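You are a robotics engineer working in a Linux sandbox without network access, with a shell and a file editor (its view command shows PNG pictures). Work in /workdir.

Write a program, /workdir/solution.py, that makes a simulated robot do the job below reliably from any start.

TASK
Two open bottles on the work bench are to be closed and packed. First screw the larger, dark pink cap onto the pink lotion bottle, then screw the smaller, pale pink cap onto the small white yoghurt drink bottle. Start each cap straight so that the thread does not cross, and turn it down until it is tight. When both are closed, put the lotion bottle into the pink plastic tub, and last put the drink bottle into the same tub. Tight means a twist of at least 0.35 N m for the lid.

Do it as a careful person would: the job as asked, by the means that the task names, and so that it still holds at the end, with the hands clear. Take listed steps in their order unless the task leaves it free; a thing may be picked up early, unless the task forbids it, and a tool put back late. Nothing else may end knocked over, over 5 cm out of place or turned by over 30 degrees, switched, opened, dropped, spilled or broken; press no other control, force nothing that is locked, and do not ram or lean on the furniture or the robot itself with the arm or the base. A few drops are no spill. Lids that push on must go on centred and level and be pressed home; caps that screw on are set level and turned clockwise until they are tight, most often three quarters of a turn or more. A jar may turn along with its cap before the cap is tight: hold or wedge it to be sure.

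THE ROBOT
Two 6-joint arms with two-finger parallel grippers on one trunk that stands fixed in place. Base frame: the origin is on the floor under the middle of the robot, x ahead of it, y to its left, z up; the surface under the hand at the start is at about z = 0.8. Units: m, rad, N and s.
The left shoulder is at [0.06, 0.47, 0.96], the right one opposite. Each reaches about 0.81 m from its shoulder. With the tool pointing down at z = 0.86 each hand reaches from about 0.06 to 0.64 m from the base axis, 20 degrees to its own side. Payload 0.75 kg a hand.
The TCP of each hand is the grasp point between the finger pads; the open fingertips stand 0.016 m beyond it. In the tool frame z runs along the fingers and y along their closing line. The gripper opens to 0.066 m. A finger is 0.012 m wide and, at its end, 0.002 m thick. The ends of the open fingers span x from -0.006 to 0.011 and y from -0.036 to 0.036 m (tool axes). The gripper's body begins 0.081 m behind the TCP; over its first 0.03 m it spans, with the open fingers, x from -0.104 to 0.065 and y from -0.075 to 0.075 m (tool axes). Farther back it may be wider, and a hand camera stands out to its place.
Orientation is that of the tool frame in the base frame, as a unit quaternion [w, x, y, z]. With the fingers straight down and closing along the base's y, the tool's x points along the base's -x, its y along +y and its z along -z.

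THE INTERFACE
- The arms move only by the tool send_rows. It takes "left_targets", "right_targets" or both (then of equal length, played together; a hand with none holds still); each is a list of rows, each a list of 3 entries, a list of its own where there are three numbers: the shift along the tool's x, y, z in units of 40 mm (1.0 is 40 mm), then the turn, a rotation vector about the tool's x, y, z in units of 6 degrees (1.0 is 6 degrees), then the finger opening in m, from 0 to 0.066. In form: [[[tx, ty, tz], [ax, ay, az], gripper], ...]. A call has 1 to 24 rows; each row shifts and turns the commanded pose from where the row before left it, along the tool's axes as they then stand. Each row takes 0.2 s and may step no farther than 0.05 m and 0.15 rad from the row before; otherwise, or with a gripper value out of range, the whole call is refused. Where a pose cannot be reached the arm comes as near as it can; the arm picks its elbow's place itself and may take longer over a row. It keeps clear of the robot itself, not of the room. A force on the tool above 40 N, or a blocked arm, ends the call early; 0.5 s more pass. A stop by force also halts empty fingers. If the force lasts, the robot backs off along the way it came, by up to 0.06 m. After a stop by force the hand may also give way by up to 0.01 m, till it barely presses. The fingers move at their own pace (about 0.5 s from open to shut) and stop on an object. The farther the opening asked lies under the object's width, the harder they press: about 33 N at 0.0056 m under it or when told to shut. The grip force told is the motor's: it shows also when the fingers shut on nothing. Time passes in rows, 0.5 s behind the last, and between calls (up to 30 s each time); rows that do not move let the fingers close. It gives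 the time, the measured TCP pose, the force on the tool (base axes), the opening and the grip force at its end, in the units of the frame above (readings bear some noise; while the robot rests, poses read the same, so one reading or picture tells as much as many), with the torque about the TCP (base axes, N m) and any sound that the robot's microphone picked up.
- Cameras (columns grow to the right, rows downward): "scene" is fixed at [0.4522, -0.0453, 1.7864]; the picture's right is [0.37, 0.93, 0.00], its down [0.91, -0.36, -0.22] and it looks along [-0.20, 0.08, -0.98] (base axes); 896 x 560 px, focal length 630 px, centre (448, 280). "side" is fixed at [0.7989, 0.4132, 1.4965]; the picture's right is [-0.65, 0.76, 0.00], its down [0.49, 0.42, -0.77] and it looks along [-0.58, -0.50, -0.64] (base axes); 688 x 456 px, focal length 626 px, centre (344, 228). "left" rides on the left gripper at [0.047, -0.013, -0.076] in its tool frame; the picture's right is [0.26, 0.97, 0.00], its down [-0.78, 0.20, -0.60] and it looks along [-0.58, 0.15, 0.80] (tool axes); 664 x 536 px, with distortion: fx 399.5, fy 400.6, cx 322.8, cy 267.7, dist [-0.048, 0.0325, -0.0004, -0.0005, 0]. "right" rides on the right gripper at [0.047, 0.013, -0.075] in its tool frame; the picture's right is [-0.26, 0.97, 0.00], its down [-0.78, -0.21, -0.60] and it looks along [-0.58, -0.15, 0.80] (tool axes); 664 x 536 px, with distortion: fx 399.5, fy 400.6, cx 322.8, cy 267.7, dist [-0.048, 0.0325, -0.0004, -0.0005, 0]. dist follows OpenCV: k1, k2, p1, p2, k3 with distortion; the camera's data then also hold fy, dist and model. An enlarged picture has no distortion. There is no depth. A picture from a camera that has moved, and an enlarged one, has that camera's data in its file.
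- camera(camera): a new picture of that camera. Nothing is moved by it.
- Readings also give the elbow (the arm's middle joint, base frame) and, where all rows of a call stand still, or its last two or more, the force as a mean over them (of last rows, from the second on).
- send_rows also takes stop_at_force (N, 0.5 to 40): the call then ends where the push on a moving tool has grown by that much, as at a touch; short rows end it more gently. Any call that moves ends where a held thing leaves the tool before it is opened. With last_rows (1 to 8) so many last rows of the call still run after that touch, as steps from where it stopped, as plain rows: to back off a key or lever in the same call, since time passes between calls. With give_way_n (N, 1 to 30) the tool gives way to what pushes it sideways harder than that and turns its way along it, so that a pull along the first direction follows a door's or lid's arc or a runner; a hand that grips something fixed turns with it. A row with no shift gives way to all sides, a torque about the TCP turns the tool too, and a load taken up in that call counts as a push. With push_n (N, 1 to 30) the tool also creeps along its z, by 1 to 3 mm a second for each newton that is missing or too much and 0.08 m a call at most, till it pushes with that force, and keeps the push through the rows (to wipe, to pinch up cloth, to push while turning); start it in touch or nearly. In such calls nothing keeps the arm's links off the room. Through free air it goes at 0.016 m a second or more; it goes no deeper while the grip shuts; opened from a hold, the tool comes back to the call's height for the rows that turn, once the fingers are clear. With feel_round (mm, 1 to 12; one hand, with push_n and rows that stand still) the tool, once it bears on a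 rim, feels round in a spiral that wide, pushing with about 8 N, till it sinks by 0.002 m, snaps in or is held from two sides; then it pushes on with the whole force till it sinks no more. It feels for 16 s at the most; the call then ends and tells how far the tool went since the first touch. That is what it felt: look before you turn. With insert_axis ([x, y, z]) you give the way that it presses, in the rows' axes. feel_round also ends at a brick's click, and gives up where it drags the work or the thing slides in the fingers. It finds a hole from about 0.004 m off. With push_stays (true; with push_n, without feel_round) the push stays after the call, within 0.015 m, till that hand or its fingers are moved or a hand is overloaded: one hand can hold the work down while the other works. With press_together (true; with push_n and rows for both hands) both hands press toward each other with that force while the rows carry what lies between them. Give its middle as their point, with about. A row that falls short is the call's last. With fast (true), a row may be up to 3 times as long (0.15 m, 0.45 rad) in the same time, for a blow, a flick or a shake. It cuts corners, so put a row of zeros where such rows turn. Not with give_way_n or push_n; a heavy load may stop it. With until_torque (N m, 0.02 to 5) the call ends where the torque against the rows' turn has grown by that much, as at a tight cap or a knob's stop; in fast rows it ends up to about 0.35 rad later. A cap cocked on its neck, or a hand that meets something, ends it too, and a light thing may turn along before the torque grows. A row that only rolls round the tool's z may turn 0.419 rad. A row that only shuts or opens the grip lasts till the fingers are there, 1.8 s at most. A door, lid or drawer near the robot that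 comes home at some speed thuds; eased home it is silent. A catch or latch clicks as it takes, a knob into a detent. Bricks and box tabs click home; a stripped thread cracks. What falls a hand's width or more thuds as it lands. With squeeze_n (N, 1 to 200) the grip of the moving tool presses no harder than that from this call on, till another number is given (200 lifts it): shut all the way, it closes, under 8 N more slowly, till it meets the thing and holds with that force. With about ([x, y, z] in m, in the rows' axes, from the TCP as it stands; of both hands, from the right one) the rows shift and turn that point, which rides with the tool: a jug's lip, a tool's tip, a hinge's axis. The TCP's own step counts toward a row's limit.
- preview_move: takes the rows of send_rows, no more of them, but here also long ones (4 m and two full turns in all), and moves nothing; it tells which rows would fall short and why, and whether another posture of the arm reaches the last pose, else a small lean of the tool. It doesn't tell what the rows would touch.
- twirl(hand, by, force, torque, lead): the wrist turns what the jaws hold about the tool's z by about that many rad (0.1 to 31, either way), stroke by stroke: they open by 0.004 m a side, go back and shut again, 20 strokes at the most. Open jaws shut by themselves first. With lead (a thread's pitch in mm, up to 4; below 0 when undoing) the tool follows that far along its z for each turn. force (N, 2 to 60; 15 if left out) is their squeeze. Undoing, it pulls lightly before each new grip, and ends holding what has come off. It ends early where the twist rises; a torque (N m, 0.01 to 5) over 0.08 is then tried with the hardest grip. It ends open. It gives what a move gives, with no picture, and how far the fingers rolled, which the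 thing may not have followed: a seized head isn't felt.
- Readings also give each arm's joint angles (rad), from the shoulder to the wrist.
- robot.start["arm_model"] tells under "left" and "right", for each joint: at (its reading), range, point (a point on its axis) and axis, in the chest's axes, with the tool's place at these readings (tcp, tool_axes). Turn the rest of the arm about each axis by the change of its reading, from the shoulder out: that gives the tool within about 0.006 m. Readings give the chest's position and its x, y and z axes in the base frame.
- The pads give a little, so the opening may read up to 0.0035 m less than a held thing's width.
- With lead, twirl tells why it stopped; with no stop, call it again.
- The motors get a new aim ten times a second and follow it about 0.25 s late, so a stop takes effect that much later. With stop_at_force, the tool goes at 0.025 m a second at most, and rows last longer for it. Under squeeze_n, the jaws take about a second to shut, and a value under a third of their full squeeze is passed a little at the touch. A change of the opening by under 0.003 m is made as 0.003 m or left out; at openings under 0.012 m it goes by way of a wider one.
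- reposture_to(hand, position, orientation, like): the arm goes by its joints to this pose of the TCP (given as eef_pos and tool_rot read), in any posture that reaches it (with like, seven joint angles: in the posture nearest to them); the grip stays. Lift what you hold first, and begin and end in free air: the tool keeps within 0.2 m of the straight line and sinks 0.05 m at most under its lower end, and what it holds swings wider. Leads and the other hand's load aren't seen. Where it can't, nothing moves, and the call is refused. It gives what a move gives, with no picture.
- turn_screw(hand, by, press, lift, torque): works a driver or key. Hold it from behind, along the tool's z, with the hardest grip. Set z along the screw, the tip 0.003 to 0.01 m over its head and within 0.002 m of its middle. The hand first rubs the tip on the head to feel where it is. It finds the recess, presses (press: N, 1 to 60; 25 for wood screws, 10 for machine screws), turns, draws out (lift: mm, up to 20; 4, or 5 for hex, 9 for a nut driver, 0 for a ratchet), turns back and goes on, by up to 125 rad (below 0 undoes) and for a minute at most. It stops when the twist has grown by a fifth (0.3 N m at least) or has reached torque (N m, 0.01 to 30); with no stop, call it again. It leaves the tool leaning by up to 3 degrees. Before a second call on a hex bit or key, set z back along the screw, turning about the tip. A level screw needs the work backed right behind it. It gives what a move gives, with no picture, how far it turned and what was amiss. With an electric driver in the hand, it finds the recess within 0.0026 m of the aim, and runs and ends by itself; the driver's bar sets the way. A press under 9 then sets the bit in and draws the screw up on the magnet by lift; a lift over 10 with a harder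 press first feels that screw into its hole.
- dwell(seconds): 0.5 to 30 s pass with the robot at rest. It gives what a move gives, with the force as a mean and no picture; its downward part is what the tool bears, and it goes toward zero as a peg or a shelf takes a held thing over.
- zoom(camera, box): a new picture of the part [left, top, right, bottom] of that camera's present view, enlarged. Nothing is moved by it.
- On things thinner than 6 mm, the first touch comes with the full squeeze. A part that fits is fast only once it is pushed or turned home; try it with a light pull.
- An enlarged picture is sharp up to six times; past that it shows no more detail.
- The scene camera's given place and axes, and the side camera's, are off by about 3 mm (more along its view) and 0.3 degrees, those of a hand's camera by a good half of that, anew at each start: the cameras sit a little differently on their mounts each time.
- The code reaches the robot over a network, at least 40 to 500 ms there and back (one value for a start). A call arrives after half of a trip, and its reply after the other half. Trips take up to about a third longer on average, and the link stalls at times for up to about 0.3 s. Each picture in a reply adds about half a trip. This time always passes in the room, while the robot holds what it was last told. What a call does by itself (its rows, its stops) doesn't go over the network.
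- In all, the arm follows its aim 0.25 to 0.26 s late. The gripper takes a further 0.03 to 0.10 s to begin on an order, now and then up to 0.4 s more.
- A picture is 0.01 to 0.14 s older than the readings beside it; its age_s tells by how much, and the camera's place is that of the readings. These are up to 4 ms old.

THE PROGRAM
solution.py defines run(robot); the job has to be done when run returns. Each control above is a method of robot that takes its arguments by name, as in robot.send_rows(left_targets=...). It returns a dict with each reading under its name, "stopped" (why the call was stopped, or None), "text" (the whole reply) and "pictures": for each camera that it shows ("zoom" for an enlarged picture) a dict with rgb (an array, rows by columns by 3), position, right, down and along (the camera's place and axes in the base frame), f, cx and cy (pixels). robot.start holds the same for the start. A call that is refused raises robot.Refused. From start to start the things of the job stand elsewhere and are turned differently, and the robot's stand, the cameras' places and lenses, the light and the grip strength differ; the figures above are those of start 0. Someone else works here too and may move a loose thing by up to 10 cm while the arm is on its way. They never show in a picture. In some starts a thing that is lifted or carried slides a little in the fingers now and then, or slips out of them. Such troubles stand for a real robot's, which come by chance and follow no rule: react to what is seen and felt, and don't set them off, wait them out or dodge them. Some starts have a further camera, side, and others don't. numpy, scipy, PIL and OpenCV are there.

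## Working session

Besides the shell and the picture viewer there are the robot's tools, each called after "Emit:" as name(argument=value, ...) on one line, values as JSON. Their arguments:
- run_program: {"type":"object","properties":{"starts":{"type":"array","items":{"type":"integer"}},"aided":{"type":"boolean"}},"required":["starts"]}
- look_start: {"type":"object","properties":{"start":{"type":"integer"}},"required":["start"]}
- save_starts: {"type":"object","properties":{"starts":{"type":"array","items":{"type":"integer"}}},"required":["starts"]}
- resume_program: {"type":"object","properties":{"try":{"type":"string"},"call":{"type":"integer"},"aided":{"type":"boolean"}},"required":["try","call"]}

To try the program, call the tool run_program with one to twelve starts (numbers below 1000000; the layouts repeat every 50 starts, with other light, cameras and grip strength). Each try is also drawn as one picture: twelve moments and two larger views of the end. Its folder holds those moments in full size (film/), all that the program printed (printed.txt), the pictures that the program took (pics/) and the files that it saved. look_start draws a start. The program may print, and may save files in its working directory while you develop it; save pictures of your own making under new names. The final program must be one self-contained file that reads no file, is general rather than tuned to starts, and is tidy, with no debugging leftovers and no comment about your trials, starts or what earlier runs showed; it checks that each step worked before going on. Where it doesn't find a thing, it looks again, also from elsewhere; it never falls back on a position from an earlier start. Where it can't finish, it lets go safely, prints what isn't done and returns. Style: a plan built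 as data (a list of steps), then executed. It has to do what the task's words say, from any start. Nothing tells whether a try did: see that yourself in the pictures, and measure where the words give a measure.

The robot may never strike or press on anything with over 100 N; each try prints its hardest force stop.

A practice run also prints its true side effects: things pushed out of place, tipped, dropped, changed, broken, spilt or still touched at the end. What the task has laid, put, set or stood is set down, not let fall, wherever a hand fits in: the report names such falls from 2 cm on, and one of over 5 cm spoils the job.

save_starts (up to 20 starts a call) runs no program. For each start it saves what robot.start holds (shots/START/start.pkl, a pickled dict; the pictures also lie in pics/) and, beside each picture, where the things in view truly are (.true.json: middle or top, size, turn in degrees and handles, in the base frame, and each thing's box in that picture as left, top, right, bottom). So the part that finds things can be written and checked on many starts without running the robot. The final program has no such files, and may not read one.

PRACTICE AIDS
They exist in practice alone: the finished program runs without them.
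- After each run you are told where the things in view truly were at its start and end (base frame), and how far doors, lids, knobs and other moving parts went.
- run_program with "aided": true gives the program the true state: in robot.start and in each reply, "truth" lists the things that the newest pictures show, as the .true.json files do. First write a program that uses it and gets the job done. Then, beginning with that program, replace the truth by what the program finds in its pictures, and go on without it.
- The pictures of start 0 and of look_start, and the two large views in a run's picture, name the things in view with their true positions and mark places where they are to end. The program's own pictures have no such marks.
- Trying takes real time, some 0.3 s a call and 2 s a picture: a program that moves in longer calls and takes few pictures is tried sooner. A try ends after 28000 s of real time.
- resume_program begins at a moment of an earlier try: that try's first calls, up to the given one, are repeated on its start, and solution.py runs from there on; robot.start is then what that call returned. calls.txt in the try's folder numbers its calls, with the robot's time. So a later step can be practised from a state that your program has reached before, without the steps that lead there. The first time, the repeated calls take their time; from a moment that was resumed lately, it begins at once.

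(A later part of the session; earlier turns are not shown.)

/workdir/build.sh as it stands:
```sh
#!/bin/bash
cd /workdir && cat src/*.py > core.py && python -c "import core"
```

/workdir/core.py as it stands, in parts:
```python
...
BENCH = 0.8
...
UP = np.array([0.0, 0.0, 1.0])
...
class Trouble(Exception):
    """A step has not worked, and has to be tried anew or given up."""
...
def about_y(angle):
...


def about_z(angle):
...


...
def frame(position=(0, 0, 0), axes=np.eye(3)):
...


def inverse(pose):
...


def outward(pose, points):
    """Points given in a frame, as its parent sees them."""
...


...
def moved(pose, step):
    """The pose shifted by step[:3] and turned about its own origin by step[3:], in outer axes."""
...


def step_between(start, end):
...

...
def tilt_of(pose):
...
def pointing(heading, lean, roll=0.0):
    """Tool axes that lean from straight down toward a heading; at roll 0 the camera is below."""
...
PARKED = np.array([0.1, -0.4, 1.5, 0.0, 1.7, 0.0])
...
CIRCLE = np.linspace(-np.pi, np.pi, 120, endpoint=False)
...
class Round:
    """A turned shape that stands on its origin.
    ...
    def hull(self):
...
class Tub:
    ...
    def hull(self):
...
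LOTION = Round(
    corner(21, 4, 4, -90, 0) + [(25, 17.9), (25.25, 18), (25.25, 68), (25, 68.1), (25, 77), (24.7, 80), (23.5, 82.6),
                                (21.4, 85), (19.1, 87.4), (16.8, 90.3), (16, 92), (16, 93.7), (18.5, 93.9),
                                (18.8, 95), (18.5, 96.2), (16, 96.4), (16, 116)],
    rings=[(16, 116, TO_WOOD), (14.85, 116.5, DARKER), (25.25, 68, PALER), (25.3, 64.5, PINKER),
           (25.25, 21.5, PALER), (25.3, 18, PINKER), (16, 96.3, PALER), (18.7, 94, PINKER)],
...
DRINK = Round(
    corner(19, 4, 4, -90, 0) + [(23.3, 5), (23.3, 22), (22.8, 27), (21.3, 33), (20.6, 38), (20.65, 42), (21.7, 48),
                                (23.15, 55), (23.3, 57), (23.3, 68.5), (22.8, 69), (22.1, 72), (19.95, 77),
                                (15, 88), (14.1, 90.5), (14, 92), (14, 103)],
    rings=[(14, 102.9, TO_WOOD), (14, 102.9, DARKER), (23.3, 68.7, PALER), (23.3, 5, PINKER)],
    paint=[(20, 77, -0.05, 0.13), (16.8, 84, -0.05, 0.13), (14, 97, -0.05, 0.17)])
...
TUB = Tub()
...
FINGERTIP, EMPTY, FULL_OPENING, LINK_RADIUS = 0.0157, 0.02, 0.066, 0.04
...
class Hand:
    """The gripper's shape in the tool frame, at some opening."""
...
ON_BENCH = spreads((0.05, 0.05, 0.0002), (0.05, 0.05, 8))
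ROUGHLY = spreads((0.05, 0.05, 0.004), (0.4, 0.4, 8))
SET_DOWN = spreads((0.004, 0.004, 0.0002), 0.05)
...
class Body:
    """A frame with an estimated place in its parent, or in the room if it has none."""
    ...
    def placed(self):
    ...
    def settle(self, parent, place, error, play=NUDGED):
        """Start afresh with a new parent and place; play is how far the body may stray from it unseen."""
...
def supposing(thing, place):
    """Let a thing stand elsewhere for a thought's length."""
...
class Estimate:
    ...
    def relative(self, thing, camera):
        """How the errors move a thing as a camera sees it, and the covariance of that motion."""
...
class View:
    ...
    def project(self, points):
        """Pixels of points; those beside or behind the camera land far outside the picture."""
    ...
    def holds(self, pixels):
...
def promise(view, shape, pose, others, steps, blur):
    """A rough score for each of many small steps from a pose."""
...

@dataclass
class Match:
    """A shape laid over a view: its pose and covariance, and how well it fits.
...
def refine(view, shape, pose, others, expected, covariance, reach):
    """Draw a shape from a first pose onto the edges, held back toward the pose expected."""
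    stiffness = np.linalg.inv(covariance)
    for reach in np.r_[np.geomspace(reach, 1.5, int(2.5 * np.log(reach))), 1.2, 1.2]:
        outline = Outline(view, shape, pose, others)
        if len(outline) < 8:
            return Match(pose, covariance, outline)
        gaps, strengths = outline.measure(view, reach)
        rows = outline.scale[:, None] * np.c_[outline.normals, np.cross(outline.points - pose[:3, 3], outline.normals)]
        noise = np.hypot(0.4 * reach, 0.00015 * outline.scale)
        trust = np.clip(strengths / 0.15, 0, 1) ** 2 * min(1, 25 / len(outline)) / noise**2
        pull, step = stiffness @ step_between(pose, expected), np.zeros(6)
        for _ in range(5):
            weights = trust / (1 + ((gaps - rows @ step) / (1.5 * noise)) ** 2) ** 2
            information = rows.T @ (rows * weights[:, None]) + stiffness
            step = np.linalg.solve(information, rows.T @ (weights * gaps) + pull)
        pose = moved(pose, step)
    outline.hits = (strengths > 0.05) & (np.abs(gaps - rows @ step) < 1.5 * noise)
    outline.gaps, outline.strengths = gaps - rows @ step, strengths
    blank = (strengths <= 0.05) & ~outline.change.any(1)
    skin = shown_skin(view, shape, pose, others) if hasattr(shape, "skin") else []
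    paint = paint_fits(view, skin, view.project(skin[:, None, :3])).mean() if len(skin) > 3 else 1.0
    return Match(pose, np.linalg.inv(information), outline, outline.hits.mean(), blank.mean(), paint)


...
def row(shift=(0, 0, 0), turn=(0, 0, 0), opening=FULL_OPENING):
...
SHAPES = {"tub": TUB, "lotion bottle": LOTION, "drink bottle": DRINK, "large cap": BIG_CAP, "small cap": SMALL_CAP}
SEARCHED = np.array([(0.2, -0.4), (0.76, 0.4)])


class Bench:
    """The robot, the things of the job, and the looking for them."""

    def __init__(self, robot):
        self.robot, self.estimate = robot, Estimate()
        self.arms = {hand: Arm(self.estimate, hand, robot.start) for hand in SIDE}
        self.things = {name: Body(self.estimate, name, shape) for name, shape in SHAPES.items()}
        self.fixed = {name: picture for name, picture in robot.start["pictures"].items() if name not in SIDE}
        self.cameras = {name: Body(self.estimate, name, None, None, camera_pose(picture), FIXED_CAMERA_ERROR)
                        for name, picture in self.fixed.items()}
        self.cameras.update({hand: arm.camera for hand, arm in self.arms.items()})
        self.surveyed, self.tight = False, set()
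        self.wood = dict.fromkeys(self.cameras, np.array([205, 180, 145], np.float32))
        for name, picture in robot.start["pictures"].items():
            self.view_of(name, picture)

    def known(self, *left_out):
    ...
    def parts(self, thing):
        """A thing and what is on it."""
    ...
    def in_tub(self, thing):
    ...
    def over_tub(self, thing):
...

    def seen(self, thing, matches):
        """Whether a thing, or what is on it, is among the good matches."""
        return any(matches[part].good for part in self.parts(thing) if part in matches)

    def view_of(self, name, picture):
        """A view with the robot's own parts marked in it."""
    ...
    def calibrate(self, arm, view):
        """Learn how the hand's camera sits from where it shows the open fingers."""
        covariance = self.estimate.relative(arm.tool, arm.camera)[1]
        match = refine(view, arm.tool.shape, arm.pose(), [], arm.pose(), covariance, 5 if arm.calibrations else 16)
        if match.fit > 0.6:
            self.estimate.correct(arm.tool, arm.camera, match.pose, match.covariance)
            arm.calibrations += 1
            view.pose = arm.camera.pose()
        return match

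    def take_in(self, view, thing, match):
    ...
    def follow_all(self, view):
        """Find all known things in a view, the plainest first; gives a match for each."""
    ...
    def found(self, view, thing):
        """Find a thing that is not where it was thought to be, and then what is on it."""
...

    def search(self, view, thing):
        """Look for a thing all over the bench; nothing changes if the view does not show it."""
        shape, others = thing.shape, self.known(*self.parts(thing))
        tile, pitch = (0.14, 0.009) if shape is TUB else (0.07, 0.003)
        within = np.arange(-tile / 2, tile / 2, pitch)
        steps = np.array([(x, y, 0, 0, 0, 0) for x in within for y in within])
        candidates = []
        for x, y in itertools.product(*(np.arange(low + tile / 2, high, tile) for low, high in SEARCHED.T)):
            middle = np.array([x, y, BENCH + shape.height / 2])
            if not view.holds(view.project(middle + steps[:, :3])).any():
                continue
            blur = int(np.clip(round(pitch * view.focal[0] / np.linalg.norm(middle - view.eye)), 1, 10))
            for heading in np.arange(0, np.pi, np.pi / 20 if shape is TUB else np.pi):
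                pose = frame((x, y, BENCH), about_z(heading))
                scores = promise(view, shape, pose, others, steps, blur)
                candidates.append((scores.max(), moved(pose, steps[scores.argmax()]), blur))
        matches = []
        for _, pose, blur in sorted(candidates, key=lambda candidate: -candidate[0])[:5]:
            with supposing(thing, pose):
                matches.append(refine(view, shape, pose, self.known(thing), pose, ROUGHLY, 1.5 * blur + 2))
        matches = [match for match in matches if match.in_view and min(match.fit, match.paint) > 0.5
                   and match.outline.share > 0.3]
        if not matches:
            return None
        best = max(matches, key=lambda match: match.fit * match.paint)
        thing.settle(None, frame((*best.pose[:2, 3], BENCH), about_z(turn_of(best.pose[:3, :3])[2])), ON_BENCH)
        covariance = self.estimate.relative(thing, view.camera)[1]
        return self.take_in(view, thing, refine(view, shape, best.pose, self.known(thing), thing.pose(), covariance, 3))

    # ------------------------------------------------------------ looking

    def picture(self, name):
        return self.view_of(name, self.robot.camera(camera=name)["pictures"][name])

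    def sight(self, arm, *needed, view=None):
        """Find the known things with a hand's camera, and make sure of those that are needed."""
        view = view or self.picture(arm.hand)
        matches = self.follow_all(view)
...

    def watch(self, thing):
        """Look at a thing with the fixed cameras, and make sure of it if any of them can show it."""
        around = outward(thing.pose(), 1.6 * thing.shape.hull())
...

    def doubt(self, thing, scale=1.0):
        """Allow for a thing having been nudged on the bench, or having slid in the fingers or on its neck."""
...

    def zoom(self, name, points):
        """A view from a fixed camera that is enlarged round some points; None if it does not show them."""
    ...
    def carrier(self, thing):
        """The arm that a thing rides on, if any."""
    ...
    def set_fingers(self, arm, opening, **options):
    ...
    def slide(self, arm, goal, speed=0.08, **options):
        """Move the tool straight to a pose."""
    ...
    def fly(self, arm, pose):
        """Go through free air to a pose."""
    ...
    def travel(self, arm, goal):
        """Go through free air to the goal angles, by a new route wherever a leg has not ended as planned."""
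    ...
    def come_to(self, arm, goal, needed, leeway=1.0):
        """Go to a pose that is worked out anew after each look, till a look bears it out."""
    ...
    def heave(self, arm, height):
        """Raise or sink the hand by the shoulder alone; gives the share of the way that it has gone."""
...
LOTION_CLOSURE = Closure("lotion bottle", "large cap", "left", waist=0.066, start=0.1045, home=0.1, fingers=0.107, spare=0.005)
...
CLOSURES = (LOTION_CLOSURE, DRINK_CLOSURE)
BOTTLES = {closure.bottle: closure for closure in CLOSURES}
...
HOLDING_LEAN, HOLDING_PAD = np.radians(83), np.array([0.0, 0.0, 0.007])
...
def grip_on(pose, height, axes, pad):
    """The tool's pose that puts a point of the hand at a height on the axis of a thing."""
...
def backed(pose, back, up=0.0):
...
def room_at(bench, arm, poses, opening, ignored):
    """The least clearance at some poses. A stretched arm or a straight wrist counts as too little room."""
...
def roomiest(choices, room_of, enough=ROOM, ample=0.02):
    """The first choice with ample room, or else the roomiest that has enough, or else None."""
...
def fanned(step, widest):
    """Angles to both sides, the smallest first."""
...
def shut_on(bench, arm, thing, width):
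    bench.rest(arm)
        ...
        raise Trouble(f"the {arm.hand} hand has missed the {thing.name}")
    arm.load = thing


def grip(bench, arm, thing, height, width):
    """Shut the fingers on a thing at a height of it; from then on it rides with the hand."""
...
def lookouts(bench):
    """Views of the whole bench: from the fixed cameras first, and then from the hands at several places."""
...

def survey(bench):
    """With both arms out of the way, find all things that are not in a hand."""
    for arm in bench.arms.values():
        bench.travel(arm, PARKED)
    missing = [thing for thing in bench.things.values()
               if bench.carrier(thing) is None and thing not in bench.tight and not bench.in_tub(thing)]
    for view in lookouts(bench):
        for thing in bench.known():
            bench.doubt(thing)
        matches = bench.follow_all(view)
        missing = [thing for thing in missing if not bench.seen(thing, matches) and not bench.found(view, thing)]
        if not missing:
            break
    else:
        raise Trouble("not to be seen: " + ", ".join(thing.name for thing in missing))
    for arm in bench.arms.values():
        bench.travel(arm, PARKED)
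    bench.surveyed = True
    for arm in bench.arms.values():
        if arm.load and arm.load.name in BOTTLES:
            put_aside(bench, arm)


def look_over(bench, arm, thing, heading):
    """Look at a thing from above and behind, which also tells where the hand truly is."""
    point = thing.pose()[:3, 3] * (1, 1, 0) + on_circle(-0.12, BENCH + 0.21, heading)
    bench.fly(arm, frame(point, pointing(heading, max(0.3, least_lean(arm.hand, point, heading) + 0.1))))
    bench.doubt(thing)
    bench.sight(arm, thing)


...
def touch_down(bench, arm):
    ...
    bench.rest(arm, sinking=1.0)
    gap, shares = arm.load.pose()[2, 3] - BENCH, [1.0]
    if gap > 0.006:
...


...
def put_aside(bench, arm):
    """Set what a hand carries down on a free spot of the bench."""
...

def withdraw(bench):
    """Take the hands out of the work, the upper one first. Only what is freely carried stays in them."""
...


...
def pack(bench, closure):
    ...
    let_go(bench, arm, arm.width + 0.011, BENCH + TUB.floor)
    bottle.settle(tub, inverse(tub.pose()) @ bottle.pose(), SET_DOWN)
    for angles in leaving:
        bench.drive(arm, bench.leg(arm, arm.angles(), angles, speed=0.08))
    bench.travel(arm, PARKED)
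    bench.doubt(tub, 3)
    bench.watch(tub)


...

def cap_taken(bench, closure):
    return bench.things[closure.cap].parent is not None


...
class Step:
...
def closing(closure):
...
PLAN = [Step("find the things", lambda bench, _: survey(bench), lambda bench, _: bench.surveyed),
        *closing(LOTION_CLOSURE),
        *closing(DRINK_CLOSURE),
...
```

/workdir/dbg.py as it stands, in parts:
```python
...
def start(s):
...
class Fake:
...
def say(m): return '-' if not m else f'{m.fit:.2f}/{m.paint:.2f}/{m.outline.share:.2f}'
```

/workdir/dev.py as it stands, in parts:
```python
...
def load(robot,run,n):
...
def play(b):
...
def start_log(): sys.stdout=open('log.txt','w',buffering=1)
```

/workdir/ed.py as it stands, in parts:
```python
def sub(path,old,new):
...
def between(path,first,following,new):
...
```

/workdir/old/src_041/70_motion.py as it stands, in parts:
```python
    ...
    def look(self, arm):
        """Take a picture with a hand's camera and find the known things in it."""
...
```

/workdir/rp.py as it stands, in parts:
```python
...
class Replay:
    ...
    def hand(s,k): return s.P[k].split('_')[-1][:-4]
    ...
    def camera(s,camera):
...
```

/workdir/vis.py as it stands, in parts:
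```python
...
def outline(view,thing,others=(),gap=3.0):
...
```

```bash
cd /workdir; cp -r src old/src_055; python3 - <<'E'
from ed import *
sub(40,"""    outline.hits = (strengths > 0.05) & (np.abs(gaps - rows @ step) < 1.5 * noise)
    outline.gaps, outline.strengths = gaps - rows @ step, strengths
""","""    hits = (strengths > 0.05) & (np.abs(gaps - rows @ step) < 1.5 * noise)
""")
sub(40,"outline, outline.hits.mean(),","outline, hits.mean(),")
sub(60,"""            view.pose = arm.camera.pose()
        return match
""","""            view.pose = arm.camera.pose()
""")
sub(60,"""SEARCHED = np.array([(0.2, -0.4), (0.76, 0.4)])

""",'''SEARCHED = np.array([(0.2, -0.4), (0.76, 0.4)])


def stances(shape, handled):
    """The ways in which a shape may rest round the origin, each with the pitch of a search for it."""
    if shape is TUB:
        return [(frame(axes=about_z(heading)), 0.009) for heading in CIRCLE[60::3]]
    lying = frame((-shape.height / 2, 0, shape.radius), about_y(np.pi / 2))
    headings = CIRCLE[::4] if handled and shape in (LOTION, DRINK) else ()
    return [(frame(), 0.003)] + [(frame(axes=about_z(heading)) @ lying, 0.006) for heading in headings]

''')
sub(60,"self.surveyed, self.tight = False, set()","self.surveyed, self.handled, self.tight = False, set(), set()")
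between(60,"    def search(self, view, thing):","    # ------------------------------------------------------------ looking",'''    def candidates(self, view, thing, stance, pitch):
        """For each tile of the bench, the likeliest pose of a thing in a stance: its score, itself, and the blur."""
        tile, others = min(0.14, 0.07 * pitch / 0.003), self.known(*self.parts(thing))
        within = np.arange(-tile / 2, tile / 2, pitch)
        steps = np.array([(x, y, 0, 0, 0, 0) for x in within for y in within])
        area = SEARCHED * (1, 1.3 if thing in self.handled else 1)
        for x, y in itertools.product(*(np.arange(low + tile / 2, high, tile) for low, high in area.T)):
            pose = frame((x, y, BENCH)) @ stance
            middle = outward(pose, UP * thing.shape.height / 2)
            if view.holds(view.project(middle + steps[:, :3])).any():
                blur = int(np.clip(round(pitch * view.focal[0] / np.linalg.norm(middle - view.eye)), 1, 10))
                scores = promise(view, thing.shape, pose, others, steps, blur)
                yield scores.max(), moved(pose, steps[scores.argmax()]), blur

    def search(self, view, thing):
        """Look for a thing all over the bench; nothing changes if the view does not show it."""
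        ways = stances(thing.shape, thing in self.handled)
        candidates = [candidate for way in ways for candidate in self.candidates(view, thing, *way)]
        finds = []
        for _, pose, blur in sorted(candidates, key=lambda candidate: -candidate[0])[:5 + 10 * (thing in self.handled)]:
            with supposing(thing, pose):
                match = refine(view, thing.shape, pose, self.known(thing), pose, ROUGHLY, 1.5 * blur + 2)
            if match.in_view and min(match.fit, match.paint) > 0.5 and match.outline.share > 0.3:
                finds.append((match, moved(pose, step_between(pose, match.pose) * (1, 1, 0, 0, 0, 1))))
        if not finds:
            return None
        best, resting = max(finds, key=lambda find: find[0].fit * find[0].paint)
        thing.settle(None, resting, ON_BENCH)
        covariance = self.estimate.relative(thing, view.camera)[1]
        return self.take_in(view, thing, refine(view, thing.shape, best.pose, self.known(thing), resting, covariance, 3))

''')
between(60,"    def watch(self, thing):","    def doubt(",'''    def watch(self, thing, *within):
        """Look at a thing with the fixed cameras, and make sure of it and of things in it, if they can show them."""
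        around = outward(thing.pose(), 1.6 * thing.shape.hull())
        looks = [self.follow_all(view) for view in filter(None, (self.zoom(name, around) for name in sorted(self.fixed)))]
        for needed in (thing, *within):
            matches = [look[needed] for look in looks if needed in look and look[needed].in_view]
            if matches and not any(match.good for match in matches):
                raise Trouble(f"the {needed.name} is not where it should be")

''')
sub(90,"""    arm.load = thing

""","""    arm.load = thing
    bench.handled.add(thing)

""")
between(90,"def survey(bench):","def look_over(",'''def survey(bench):
    """With both arms out of the way, find all things that are not in a hand.

    A bottle that was let go in the tub may be hidden by its walls; it must only not be anywhere else.
    """
    for arm in bench.arms.values():
        bench.travel(arm, PARKED)
    missing = [thing for thing in bench.things.values() if bench.carrier(thing) is None and thing not in bench.tight]
    for view in lookouts(bench):
        for thing in bench.known():
            bench.doubt(thing)
        matches = bench.follow_all(view)
        missing = [thing for thing in missing if not bench.seen(thing, matches) and not bench.found(view, thing)]
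        if all(bench.in_tub(thing) for thing in missing):
            break
    else:
        raise Trouble("not to be seen: " + ", ".join(thing.name for thing in missing if not bench.in_tub(thing)))
    for cap in bench.tight:
        if cap.parent.parent is None and bench.over_tub(cap.parent):
            bench.stow(cap.parent)
    for arm in bench.arms.values():
        bench.travel(arm, PARKED)
    bench.surveyed = True
    for arm in bench.arms.values():
        if arm.load and arm.load.name in BOTTLES:
            put_aside(bench, arm)


''')
sub(60,'''    def seen(self, thing, matches):''','''    def stow(self, thing):
        """From now on the thing goes wherever the tub goes."""
        tub = self.things["tub"]
        thing.settle(tub, inverse(tub.pose()) @ thing.pose(), SET_DOWN)

    def seen(self, thing, matches):''')
sub(90,"    bottle.settle(tub, inverse(tub.pose()) @ bottle.pose(), SET_DOWN)\n","    bench.stow(bottle)\n")
sub(90,"""    bench.doubt(tub, 3)
    bench.watch(tub)
""","""    bench.doubt(tub, 3)
    bench.watch(tub, bench.things[closure.cap])
""")
sub(90,"gap, shares = arm.load.pose()[2, 3] - BENCH, [1.0]","gap, shares = outward(arm.load.pose(), arm.load.shape.hull())[:, 2].min() - BENCH, [1.0]")
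sub(80,'''@dataclass
class Shift:''','''def lying_grip(closure, pose, lean, swing):
    """Like a grip from the side, but on a lying bottle: from above, swung round its axis by an angle."""
    down = -UP @ pose[:3, :3]
    return pose @ grip_on(frame(), closure.waist, pointing(np.arctan2(down[1], down[0]) + swing, lean), HOLDING_PAD)


def way_to_raise(bench, closure):
    """The arm, lean and swing for taking a lying bottle, or None if there is no room for any."""
    bottle = bench.things[closure.bottle]

    def room_for(way):
        pose = lying_grip(closure, bottle.pose(), *way[:2])
        if outward(pose, Hand(way[2].hand, FULL_OPENING).hull())[:, 2].min() < BENCH + 0.006:
            return -1.0
        return room_at(bench, way[2], [backed(pose, back) for back in (0, 0.03, 0.06)], FULL_OPENING, bench.parts(bottle))

    return roomiest(itertools.product((HOLDING_LEAN, 1.2, 1.0), fanned(0.12, 0.24), bench.arms.values()), room_for, 0.0)


@dataclass
class Shift:''')
sub(80,'"""The arm, lean and swing for taking','"""The lean, swing and arm for taking')
sub(90,'''def withdraw(bench):''','''def stand_up(bench, closure):
    """Take a bottle that has fallen over by its waist, and stand it on a free spot."""
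    bottle, way = bench.things[closure.bottle], way_to_raise(bench, closure)
    if way is None:
        raise Trouble(f"no hand can get at the {bottle.name}")
    lean, swing, arm = way

    def near(back):
        return lambda: backed(lying_grip(closure, bottle.pose(), lean, swing), back)

    bench.set_fingers(arm, FULL_OPENING)
    bench.fly(arm, near(0.11)())
    bench.doubt(bottle, 2)
    bench.sight(arm, bottle)
    bench.come_to(arm, near(0.05), [bottle], leeway=2.5)
    bench.come_to(arm, near(0.0), [bottle], leeway=2)
    grip(bench, arm, bottle, closure.waist, 2 * bottle.shape.radius)
    bench.heave(arm, 0.04)
    bench.sight(arm, bottle)
    put_aside(bench, arm)


def withdraw(bench):''')
sub(90,'''def cap_taken(bench''','''def upright(bench, closure):
    bottle = bench.things[closure.bottle]
    return bottle.parent is not None or not bottle.placed() or tilt_of(bottle.pose()) < np.pi / 4


def cap_taken(bench''')
sub(90,'''        *closing(LOTION_CLOSURE),''','''        *[Step(f"stand the fallen {closure.bottle} up", stand_up, upright, closure) for closure in CLOSURES],
        *closing(LOTION_CLOSURE),''')
E
./build.sh; python3 - <<'E'
import numpy as np
from core import *
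print(np.degrees(CIRCLE[60::3]).round(1), len(CIRCLE[::4]))
E
ls shots | tr '\n' ' '; cat e3.py | head -40
```

```text
[  0.   9.  18.  27.  36.  45.  54.  63.  72.  81.  90.  99. 108. 117.
 126. 135. 144. 153. 162. 171.] 30
0 1 10 11 12 13 14 15 16 17 18 19 2 20 21 22 23 24 25 26 27 28 29 3 30 31 32 33 34 35 36 37 38 39 4 40 41 42 43 44 45 46 47 48 49 5 6 7 8 9 from ed import *
between(80,'def room_at(','def fanned','''def room_at(bench, arm, poses, opening, ignored):
    """The least clearance at some poses. A stretched arm or a straight wrist counts as too little room."""
    postures = [arm.angles_for(pose, PARKED) for pose in poses]
    if any(angles is None for angles in postures):
        return -1.0
    strain = max(0.5 * max(wrist_reach(arm.hand, pose) - EASY_REACH for pose in poses),
                 0.1 * max(0.2 - abs(angles[4] - arm.joints.offsets[4]) for angles in postures))
    if strain > ROOM:
        return -1.0
    hand = Hand(arm.hand, opening)
    room = min(bench.clearance(arm, angles, ignored, hand) for angles in postures)
    return min(room, ROOM - strain) if strain > 0 else room


def roomiest(choices, room_of, enough=ROOM, ample=0.02):
    """The first choice with ample room, or else the roomiest that has enough, or else None."""
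    best, most = None, enough
    for choice in choices:
        room = room_of(choice)
        if room > most:
            best, most = choice, room
        if room > ample:
            break
    return best


''')
sub(80,"ROOM, CARRIED = 0.008, 0.02\n","ROOM, LEAST_ROOM, CARRIED = 0.008, 0.003, 0.02\n")
sub(80,"def holding_heading(bench, closure):","def holding_heading(bench, closure, enough):")
sub(80,"        FULL_OPENING, bench.parts(bench.things[closure.bottle])))","        FULL_OPENING, bench.parts(bench.things[closure.bottle])), enough)")
sub(80,"def workable(bench, closure):","def workable(bench, closure, enough=ROOM):")
sub(80,"[bottle]) < ROOM or holding_heading(bench, closure) is None:","[bottle]) < enough or holding_heading(bench, closure, enough) is None:")
sub(90,'''    heading = holding_heading(bench, closure)
    if heading is None:
        raise Trouble(f"there is no room to hold the {bottle.name}")
''','''    heading = holding_heading(bench, closure, LEAST_ROOM)
    if heading is None or not workable(bench, closure, LEAST_ROOM):
        if capper.load:
            put_aside(bench, capper)Traceback (most recent call last):
  File "<stdin>", line 26, in <module>
  File "/workdir/ed.py", line 11, in between
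    a=s.index(first); b=s.index(following,a+1) if following else len(s)
                        ~~~~~~~^^^^^^^^^^^^^^^
ValueError: substring not found
```

```bash
cd /workdir; cp old/src_055/* src/; tail -3 src/60_world.py; head -3 src/70_motion.py; cat > e4.py <<'E'
from ed import *
sub(40,"""    outline.hits = (strengths > 0.05) & (np.abs(gaps - rows @ step) < 1.5 * noise)
    outline.gaps, outline.strengths = gaps - rows @ step, strengths
""","""    hits = (strengths > 0.05) & (np.abs(gaps - rows @ step) < 1.5 * noise)
""")
sub(40,"outline, outline.hits.mean(),","outline, hits.mean(),")
sub(60,"""            view.pose = arm.camera.pose()
        return match
""","""            view.pose = arm.camera.pose()
""")
sub(60,"""SEARCHED = np.array([(0.2, -0.4), (0.76, 0.4)])

""",'''SEARCHED = np.array([(0.2, -0.4), (0.76, 0.4)])


def stances(shape, handled):
    """The ways in which a shape may rest round the origin, each with the pitch of a search for it."""
    if shape is TUB:
        return [(frame(axes=about_z(heading)), 0.009) for heading in CIRCLE[60::3]]
    lying = frame((-shape.height / 2, 0, shape.radius), about_y(np.pi / 2))
    headings = CIRCLE[::4] if handled and shape in (LOTION, DRINK) else ()
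    return [(frame(), 0.003)] + [(frame(axes=about_z(heading)) @ lying, 0.006) for heading in headings]

''')
sub(60,"self.surveyed, self.tight = False, set()","self.surveyed, self.handled, self.tight = False, set(), set()")
between(60,"    def search(self, view, thing):",None,'''    def candidates(self, view, thing, stance, pitch):
        """For each tile of the bench, the likeliest pose of a thing in a stance: its score, itself, and the blur."""
        tile, others = min(0.14, 0.07 * pitch / 0.003), self.known(*self.parts(thing))
        within = np.arange(-tile / 2, tile / 2, pitch)
        steps = np.array([(x, y, 0, 0, 0, 0) for x in within for y in within])
        area = SEARCHED * (1, 1.3 if thing in self.handled else 1)
        for x, y in itertools.product(*(np.arange(low + tile / 2, high, tile) for low, high in area.T)):
            pose = frame((x, y, BENCH)) @ stance
            middle = outward(pose, UP * thing.shape.height / 2)
            if view.holds(view.project(middle + steps[:, :3])).any():
                blur = int(np.clip(round(pitch * view.focal[0] / np.linalg.norm(middle - view.eye)), 1, 10))
                scores = promise(view, thing.shape, pose, others, steps, blur)
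                yield scores.max(), moved(pose, steps[scores.argmax()]), blur

    def search(self, view, thing):
        """Look for a thing all over the bench; nothing changes if the view does not show it."""
        ways = stances(thing.shape, thing in self.handled)
        candidates = [candidate for way in ways for candidate in self.candidates(view, thing, *way)]
        finds = []
        for _, pose, blur in sorted(candidates, key=lambda candidate: -candidate[0])[:5 + 10 * (thing in self.handled)]:
            with supposing(thing, pose):
                match = refine(view, thing.shape, pose, self.known(thing), pose, ROUGHLY, 1.5 * blur + 2)
            if match.in_view and min(match.fit, match.paint) > 0.5 and match.outline.share > 0.3:
                finds.append((match, moved(pose, step_between(pose, match.pose) * (1, 1, 0, 0, 0, 1))))
        if not finds:
            return None
        best, resting = max(finds, key=lambda find: find[0].fit * find[0].paint)
        thing.settle(None, resting, ON_BENCH)
        covariance = self.estimate.relative(thing, view.camera)[1]
        return self.take_in(view, thing, refine(view, thing.shape, best.pose, self.known(thing), resting, covariance, 3))

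''')
between(70,"    def watch(self, thing):","    def doubt(",'''    def watch(self, thing, *within):
        """Look at a thing with the fixed cameras, and make sure of it and of things in it, if they can show them."""
        around = outward(thing.pose(), 1.6 * thing.shape.hull())
        looks = [self.follow_all(view) for view in filter(None, (self.zoom(name, around) for name in sorted(self.fixed)))]
        for needed in (thing, *within):
            matches = [look[needed] for look in looks if needed in look and look[needed].in_view]
            if matches and not any(match.good for match in matches):
                raise Trouble(f"the {needed.name} is not where it should be")

''')
sub(90,"""    arm.load = thing

""","""    arm.load = thing
    bench.handled.add(thing)

""")
between(90,"def survey(bench):","def look_over(",'''def survey(bench):
    """With both arms out of the way, find all things that are not in a hand.

    A bottle that was let go in the tub may be hidden by its walls; it must only not be anywhere else.
    """
    for arm in bench.arms.values():
        bench.travel(arm, PARKED)
    missing = [thing for thing in bench.things.values() if bench.carrier(thing) is None and thing not in bench.tight]
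    for view in lookouts(bench):
        for thing in bench.known():
            bench.doubt(thing)
        matches = bench.follow_all(view)
        missing = [thing for thing in missing if not bench.seen(thing, matches) and not bench.found(view, thing)]
        if all(bench.in_tub(thing) for thing in missing):
            break
    else:
        raise Trouble("not to be seen: " + ", ".join(thing.name for thing in missing if not bench.in_tub(thing)))
    for cap in bench.tight:
        if cap.parent.parent is None and bench.over_tub(cap.parent):
            bench.stow(cap.parent)
    for arm in bench.arms.values():
        bench.travel(arm, PARKED)
    bench.surveyed = True
    for arm in bench.arms.values():
        if arm.load and arm.load.name in BOTTLES:
            put_aside(bench, arm)


''')
sub(60,'''    def seen(self, thing, matches):''','''    def stow(self, thing):
        """From now on the thing goes wherever the tub goes."""
        tub = self.things["tub"]
        thing.settle(tub, inverse(tub.pose()) @ thing.pose(), SET_DOWN)

    def seen(self, thing, matches):''')
sub(90,"    bottle.settle(tub, inverse(tub.pose()) @ bottle.pose(), SET_DOWN)\n","    bench.stow(bottle)\n")
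sub(90,"""    bench.doubt(tub, 3)
    bench.watch(tub)
""","""    bench.doubt(tub, 3)
    bench.watch(tub, bench.things[closure.cap])
""")
sub(90,"gap, shares = arm.load.pose()[2, 3] - BENCH, [1.0]","gap, shares = outward(arm.load.pose(), arm.load.shape.hull())[:, 2].min() - BENCH, [1.0]")
sub(80,'''@dataclass
class Shift:''','''def lying_grip(closure, pose, lean, swing):
    """Like a grip from the side, but on a lying bottle: from above, swung round its axis by an angle."""
    down = -UP @ pose[:3, :3]
    return pose @ grip_on(frame(), closure.waist, pointing(np.arctan2(down[1], down[0]) + swing, lean), HOLDING_PAD)


def way_to_raise(bench, closure):
    """The lean, swing and arm for taking a lying bottle, or None if there is no room for any."""
    bottle = bench.things[closure.bottle]

    def room_for(way):
        pose = lying_grip(closure, bottle.pose(), *way[:2])
        if outward(pose, Hand(way[2].hand, FULL_OPENING).hull())[:, 2].min() < BENCH + 0.006:
            return -1.0
        return room_at(bench, way[2], [backed(pose, back) for back in (0, 0.03, 0.06)], FULL_OPENING, bench.parts(bottle))

    return roomiest(itertools.product((HOLDING_LEAN, 1.2, 1.0), fanned(0.12, 0.24), bench.arms.values()), room_for, 0.0)


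@dataclass
class Shift:''')
sub(90,'''def withdraw(bench):''','''def stand_up(bench, closure):
    """Take a bottle that has fallen over by its waist, and stand it on a free spot."""
    bottle, way = bench.things[closure.bottle], way_to_raise(bench, closure)
    if way is None:
        raise Trouble(f"no hand can get at the {bottle.name}")
    lean, swing, arm = way

    def near(back):
        return lambda: backed(lying_grip(closure, bottle.pose(), lean, swing), back)

    bench.set_fingers(arm, FULL_OPENING)
    bench.fly(arm, near(0.11)())
    bench.doubt(bottle, 2)
    bench.sight(arm, bottle)
    bench.come_to(arm, near(0.05), [bottle], leeway=2.5)
    bench.come_to(arm, near(0.0), [bottle], leeway=2)
    grip(bench, arm, bottle, closure.waist, 2 * bottle.shape.radius)
    bench.heave(arm, 0.04)
    bench.sight(arm, bottle)
    put_aside(bench, arm)


def withdraw(bench):''')
sub(90,'''def cap_taken(bench''','''def upright(bench, closure):
    bottle = bench.things[closure.bottle]
    return bottle.parent is not None or not bottle.placed() or tilt_of(bottle.pose()) < np.pi / 4


def cap_taken(bench''')
sub(90,'''        *closing(LOTION_CLOSURE),''','''        *[Step(f"stand the fallen {closure.bottle} up", stand_up, upright, closure) for closure in CLOSURES],
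        *closing(LOTION_CLOSURE),''')
E
python3 e4.py && ./build.sh; ls *.py; cat o4.py | head -30; cat p5.py | head -30
```

```text
        covariance = self.estimate.relative(thing, view.camera)[1]
        return self.take_in(view, thing, refine(view, shape, best.pose, self.known(thing), thing.pose(), covariance, 3))

    # ------------------------------------------------------------ looking

    def picture(self, name):
core.py
d1.py
d2.py
dbg.py
dev.py
e1.py
e2.py
e3.py
e4.py
ed.py
full.py
h1.py
kin.py
lay.py
lib.py
mont.py
o1.py
o2.py
o3.py
o4.py
ov.py
p1.py
p2.py
p3.py
p4.py
p5.py
r1.py
rp.py
show.py
solution.py
truthlib.py
vis.py
from o3 import *
V=load('tub',1.0); print(len(V)); sh=TUB
COV=spreads(0.002,0.3)
def get(): return np.r_[sh.foot,sh.top,sh.rounding,sh.wall]
def put(a): sh.foot,sh.top,sh.rounding,sh.wall=a[:2],a[2:4],a[4],a[5]
R=[]; ims=[]
for tag,v,p,oth in V:
    m=refine(v,sh,p,oth,p,COV,5); o=Outline(v,sh,m.pose,oth); g,s=o.measure(v,3.0)
    L=inward(m.pose,o.points); N=o.normals@m.pose[:3,:3]
    R.append(np.c_[L*1000,g/o.scale*1000,s,N,o.change[:,2]])
    if len(ims)<3 and tag in('41.14','41.16','41.34'): ims.append(draw(v,[m],1))
R=np.vstack(R); R=R[R[:,4]>0.08]
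h=sh.section(R[:,2]/1000)[0]*1000; cx=abs(R[:,0])>h[:,0]+2; cy=abs(R[:,1])>h[:,1]+2
for nm,k in (('rim',(R[:,2]>151)&(R[:,8]==0)),('inner',(R[:,2]>151)&(R[:,8]==1)),('foot',R[:,2]<3)):
    for n2,k2 in (('end',cx&~cy),('side',cy&~cx),('corner',cx&cy)):
        for n3,k3 in (('steep',abs(R[:,7])<0.6),('flat',abs(R[:,7])>=0.6)):
            q=R[k&k2&k3]
            if len(q)>8: print(nm,n2,n3,len(q),np.percentile(q[:,3],[25,50,75]))
for z in range(10,150,20):
    q=R[(R[:,2]>z)&(R[:,2]<z+20)]; c=abs(abs(q[:,5])-abs(q[:,6]))<0.5
    print(z,len(q),'corner',np.percentile(q[c,3],[25,50,75]),'flat',np.percentile(q[~c,3],[25,50,75]))
cv2.imwrite('v/m.png',mont(ims,3,664))
from p3 import *
import core,time
def gaps(s):
    setup(s)
    for c in CLOSURES: b.things[c.cap].parent,b.things[c.cap].place=b.things[c.bottle],frame(UP*c.home)
    taken=[];out=[]
    for i,c in enumerate(CLOSURES):
        w=best_stowing(b,CLOSURES[i:],taken)
        if not w: out.append('none'); break
        taken.append(w.spot); out.append(f'{w.arm.hand[0]} {w.spot[0]*1e3:3.0f},{w.spot[1]*1e3:2.0f} l{np.degrees(w.lean):.0f} g{w.gap*1e3:2.0f} {"F" if w.reach>0.585 else "m" if w.reach>0.57 else "e"}')
    return ' | '.join(out)
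for s in range(int(sys.argv[1]),50,2):
    t=L[s]['tub']; t0=time.process_time()
    print(f'{s:2d} {t[0,3]:.3f} {t[1,3]:6.3f} y{(np.degrees(np.arctan2(t[1,0],t[0,0]))+90)%180-90:4.0f}',gaps(s),f'{time.process_time()-t0:.0f}s',flush=True)
```

```bash
cd /workdir; nproc; cat > t1.py <<'E'
import sys,time
from dbg import *
import core
cv2.setNumThreads(1)
for s in map(int,sys.argv[1:]):
    st,T=start(s); b=Bench(Fake(st)); out=''
    for cam in sorted(b.fixed):
        v=b.view_of(cam,st['pictures'][cam])
        for n,t in b.things.items():
            if not t.placed():
                m=b.search(v,t)
                if m and n in T and np.linalg.norm((t.pose()-T[n])[:2,3])>0.012: out+=f' WRONG {n} {say(m)}'
    out+=' miss '+','.join(n for n,t in b.things.items() if not t.placed())
    for n in ('lotion bottle','drink bottle'):
        t=b.things[n]
        if not t.placed(): continue
        place=t.pose(); b.handled.add(t)
        v=b.view_of('scene',st['pictures']['scene']); t0=time.process_time()
        m=b.search(v,t); out+=f' | {n[:3]} {say(m)} tilt {np.degrees(tilt_of(t.pose())):.0f} d {np.linalg.norm((t.pose()-place)[:3,3])*1e3:.0f} {time.process_time()-t0:.0f}s'
        ghost=Body(b.estimate,'ghost',Round([(34,0),(34,130)],[],[(1,1,1,1)]),None,place); b.things['ghost']=ghost
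        for cam in sorted(b.fixed):
            t.settle(None,None,ON_BENCH); v=b.view_of(cam,st['pictures'][cam]); m=b.search(v,t)
            if m: out+=f' FALSE {cam} {say(m)} good {m.good} {t.pose()[:3,3].round(2)} tilt {np.degrees(tilt_of(t.pose())):.0f}'
        del b.things['ghost']; t.settle(None,place,ON_BENCH)
    print(s,out,flush=True)
E
export OMP_NUM_THREADS=1 OPENBLAS_NUM_THREADS=1; (timeout 550 python3 t1.py 0 1 2 3 > a.txt 2>&1 & timeout 550 python3 t1.py 4 5 6 7 > b.txt 2>&1; wait); cat a.txt b.txt
```

```text
2
0  miss  | lot 0.87/1.00/1.00 tilt 0 d 1 10s | dri 0.93/0.98/1.00 tilt 0 d 1 8s
1  miss  | lot 0.95/0.98/1.00 tilt 0 d 1 10s | dri 0.92/0.96/1.00 tilt 0 d 0 8s
2  WRONG lotion bottle 0.70/0.95/1.00 miss  | lot - tilt 0 d 0 8s | dri - tilt 0 d 0 7s
3  miss  | lot 0.79/1.00/1.00 tilt 0 d 1 11s | dri - tilt 0 d 0 9s
4  miss  | lot 0.90/1.00/0.76 tilt 0 d 1 10s | dri 0.84/1.00/1.00 tilt 0 d 0 7s
5  miss  | lot - tilt 0 d 0 9s | dri - tilt 0 d 0 7s
6  miss  | lot 0.95/0.98/0.42 tilt 0 d 1 12s | dri 0.96/0.98/1.00 tilt 0 d 2 9s
7  miss  | lot 0.69/1.00/1.00 tilt 0 d 2 11s | dri 0.85/0.95/1.00 tilt 0 d 0 9s
```

```bash
cd /workdir; sed -i 's/out+=f. WRONG {n} {say(m)}./out+=f" WRONG {n} {cam} {say(m)} {((t.pose()-T[n])[:2,3]*1e3).round()}"/' t1.py; export OMP_NUM_THREADS=1 OPENBLAS_NUM_THREADS=1; (nohup python3 t1.py 2 $(seq 8 49) > a.txt 2>&1 &) ; cat >> dev.py <<'E'
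def fumble(b,closure,tilt=0.5,up=0.06,turn=0.0):
    "make the next lift of this bottle end in a fall"
    lift=core.lift_bottle
    def lifting(b,c,arm,heading,lean):
        lift(b,c,arm,heading,lean)
        if c is closure:
            core.lift_bottle=lift
            p=moved(arm.pose(),UP*up); b.slide(arm,p)
            b.slide(arm,moved(arm.pose(),np.r_[0,0,0,tilt*np.array([np.cos(heading+turn),np.sin(heading+turn),0])]))
            w=arm.width; b.robot.send_rows(**{arm.hand+'_targets':[row(opening=w+0.02)]*3}); b.set_fingers(arm,0.0)
    core.lift_bottle=lifting
E
cat > solution.py <<'E'
import sys; sys.path.insert(0,'/workdir')
from dev import *
def run(robot):
    start_log(); b=load(robot,'054_start34',307); b.handled=set(b.things.values())-{b.things['tub']}
    fumble(b,core.LOTION_CLOSURE,0.5,0.05,0.0); fumble(b,core.DRINK_CLOSURE,-0.5,0.05,1.2)
    play(b)
E
sed -i 's/col=(0,255,0) if hasattr(o,.hits.) and o.hits\[i\] else (0,0,255)/col=(0,255,0)/' dbg.py; sleep 45; cat a.txt
```

```text
(no output)
```

Emit:
resume_program(try="054_start34", call=307, aided=true)

```text
start 34: the program ran to its end; ended at 931 s after 205 calls; force stops 0; side effects: none; picture: runs/056_start34/film.png
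truly, at the start (base frame, m): lotion bottle middle [0.31, 0.0, 0.858], turned -27.0 degrees; yoghurt drink middle [0.405, -0.108, 0.851], turned 137.0 degrees; pink strainer tub top [0.591, -0.072, 0.804], turned -92.0 degrees; lid middle [0.3, -0.2, 0.805], turned -90.0 degrees; lid middle [0.3, 0.18, 0.81], turned -90.0 degrees; pink strainer tub middle [0.591, -0.072, 0.876], turned -92.0 degrees; cup sealer lever middle [0.725, -0.25, 1.033], turned to -0.0 degrees (shut 0.0, open 44.0)
truly, at the end (base frame, m): lotion bottle middle [0.283, -0.002, 0.825], turned 56.0 degrees; yoghurt drink middle [0.404, -0.109, 0.851], turned 133.0 degrees; pink strainer tub top [0.591, -0.072, 0.804], turned -92.0 degrees; takeaway cup middle [0.53, -0.49, 0.848], turned -90.0 degrees; stiff noodle dough bar middle [0.5, 0.31, 0.821], turned -86.0 degrees; sauce dish middle [0.32, -0.65, 0.812], turned -90.0 degrees
truly, parts that move: cup sealer lever turns from 0 (shut) to 44 (open) degrees: -0 at the start, -0 to -0 on the way, -0 at the end; noodle press crank turns from 0 (shut) to 360 (open) degrees: 0 at the start, 0 to 0 on the way, 0 at the end; cup sealer power switch turns from -10 (shut) to 10 (open) degrees: -10 at the start, -10 to -10 on the way, -10 at the end; cake press lever turns from 0 (shut) to 44 (open) degrees: -0 at the start, -0 to -0 on the way, -0 at the end; kitchen scale tare button slides from 0 (shut) to 2 (open) mm: -0 at the start, -0 to -0 on the way, -0 at the end; sesame mill crank turns from 0 (shut) to 360 (open) degrees: -0 at the start, -0 to -0 on the way, -0 at the end; sesame mill drawer slides from 0 (shut) to 74 (open) mm: 0 at the start, 0 to 0 on the way, 0 at the end
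```

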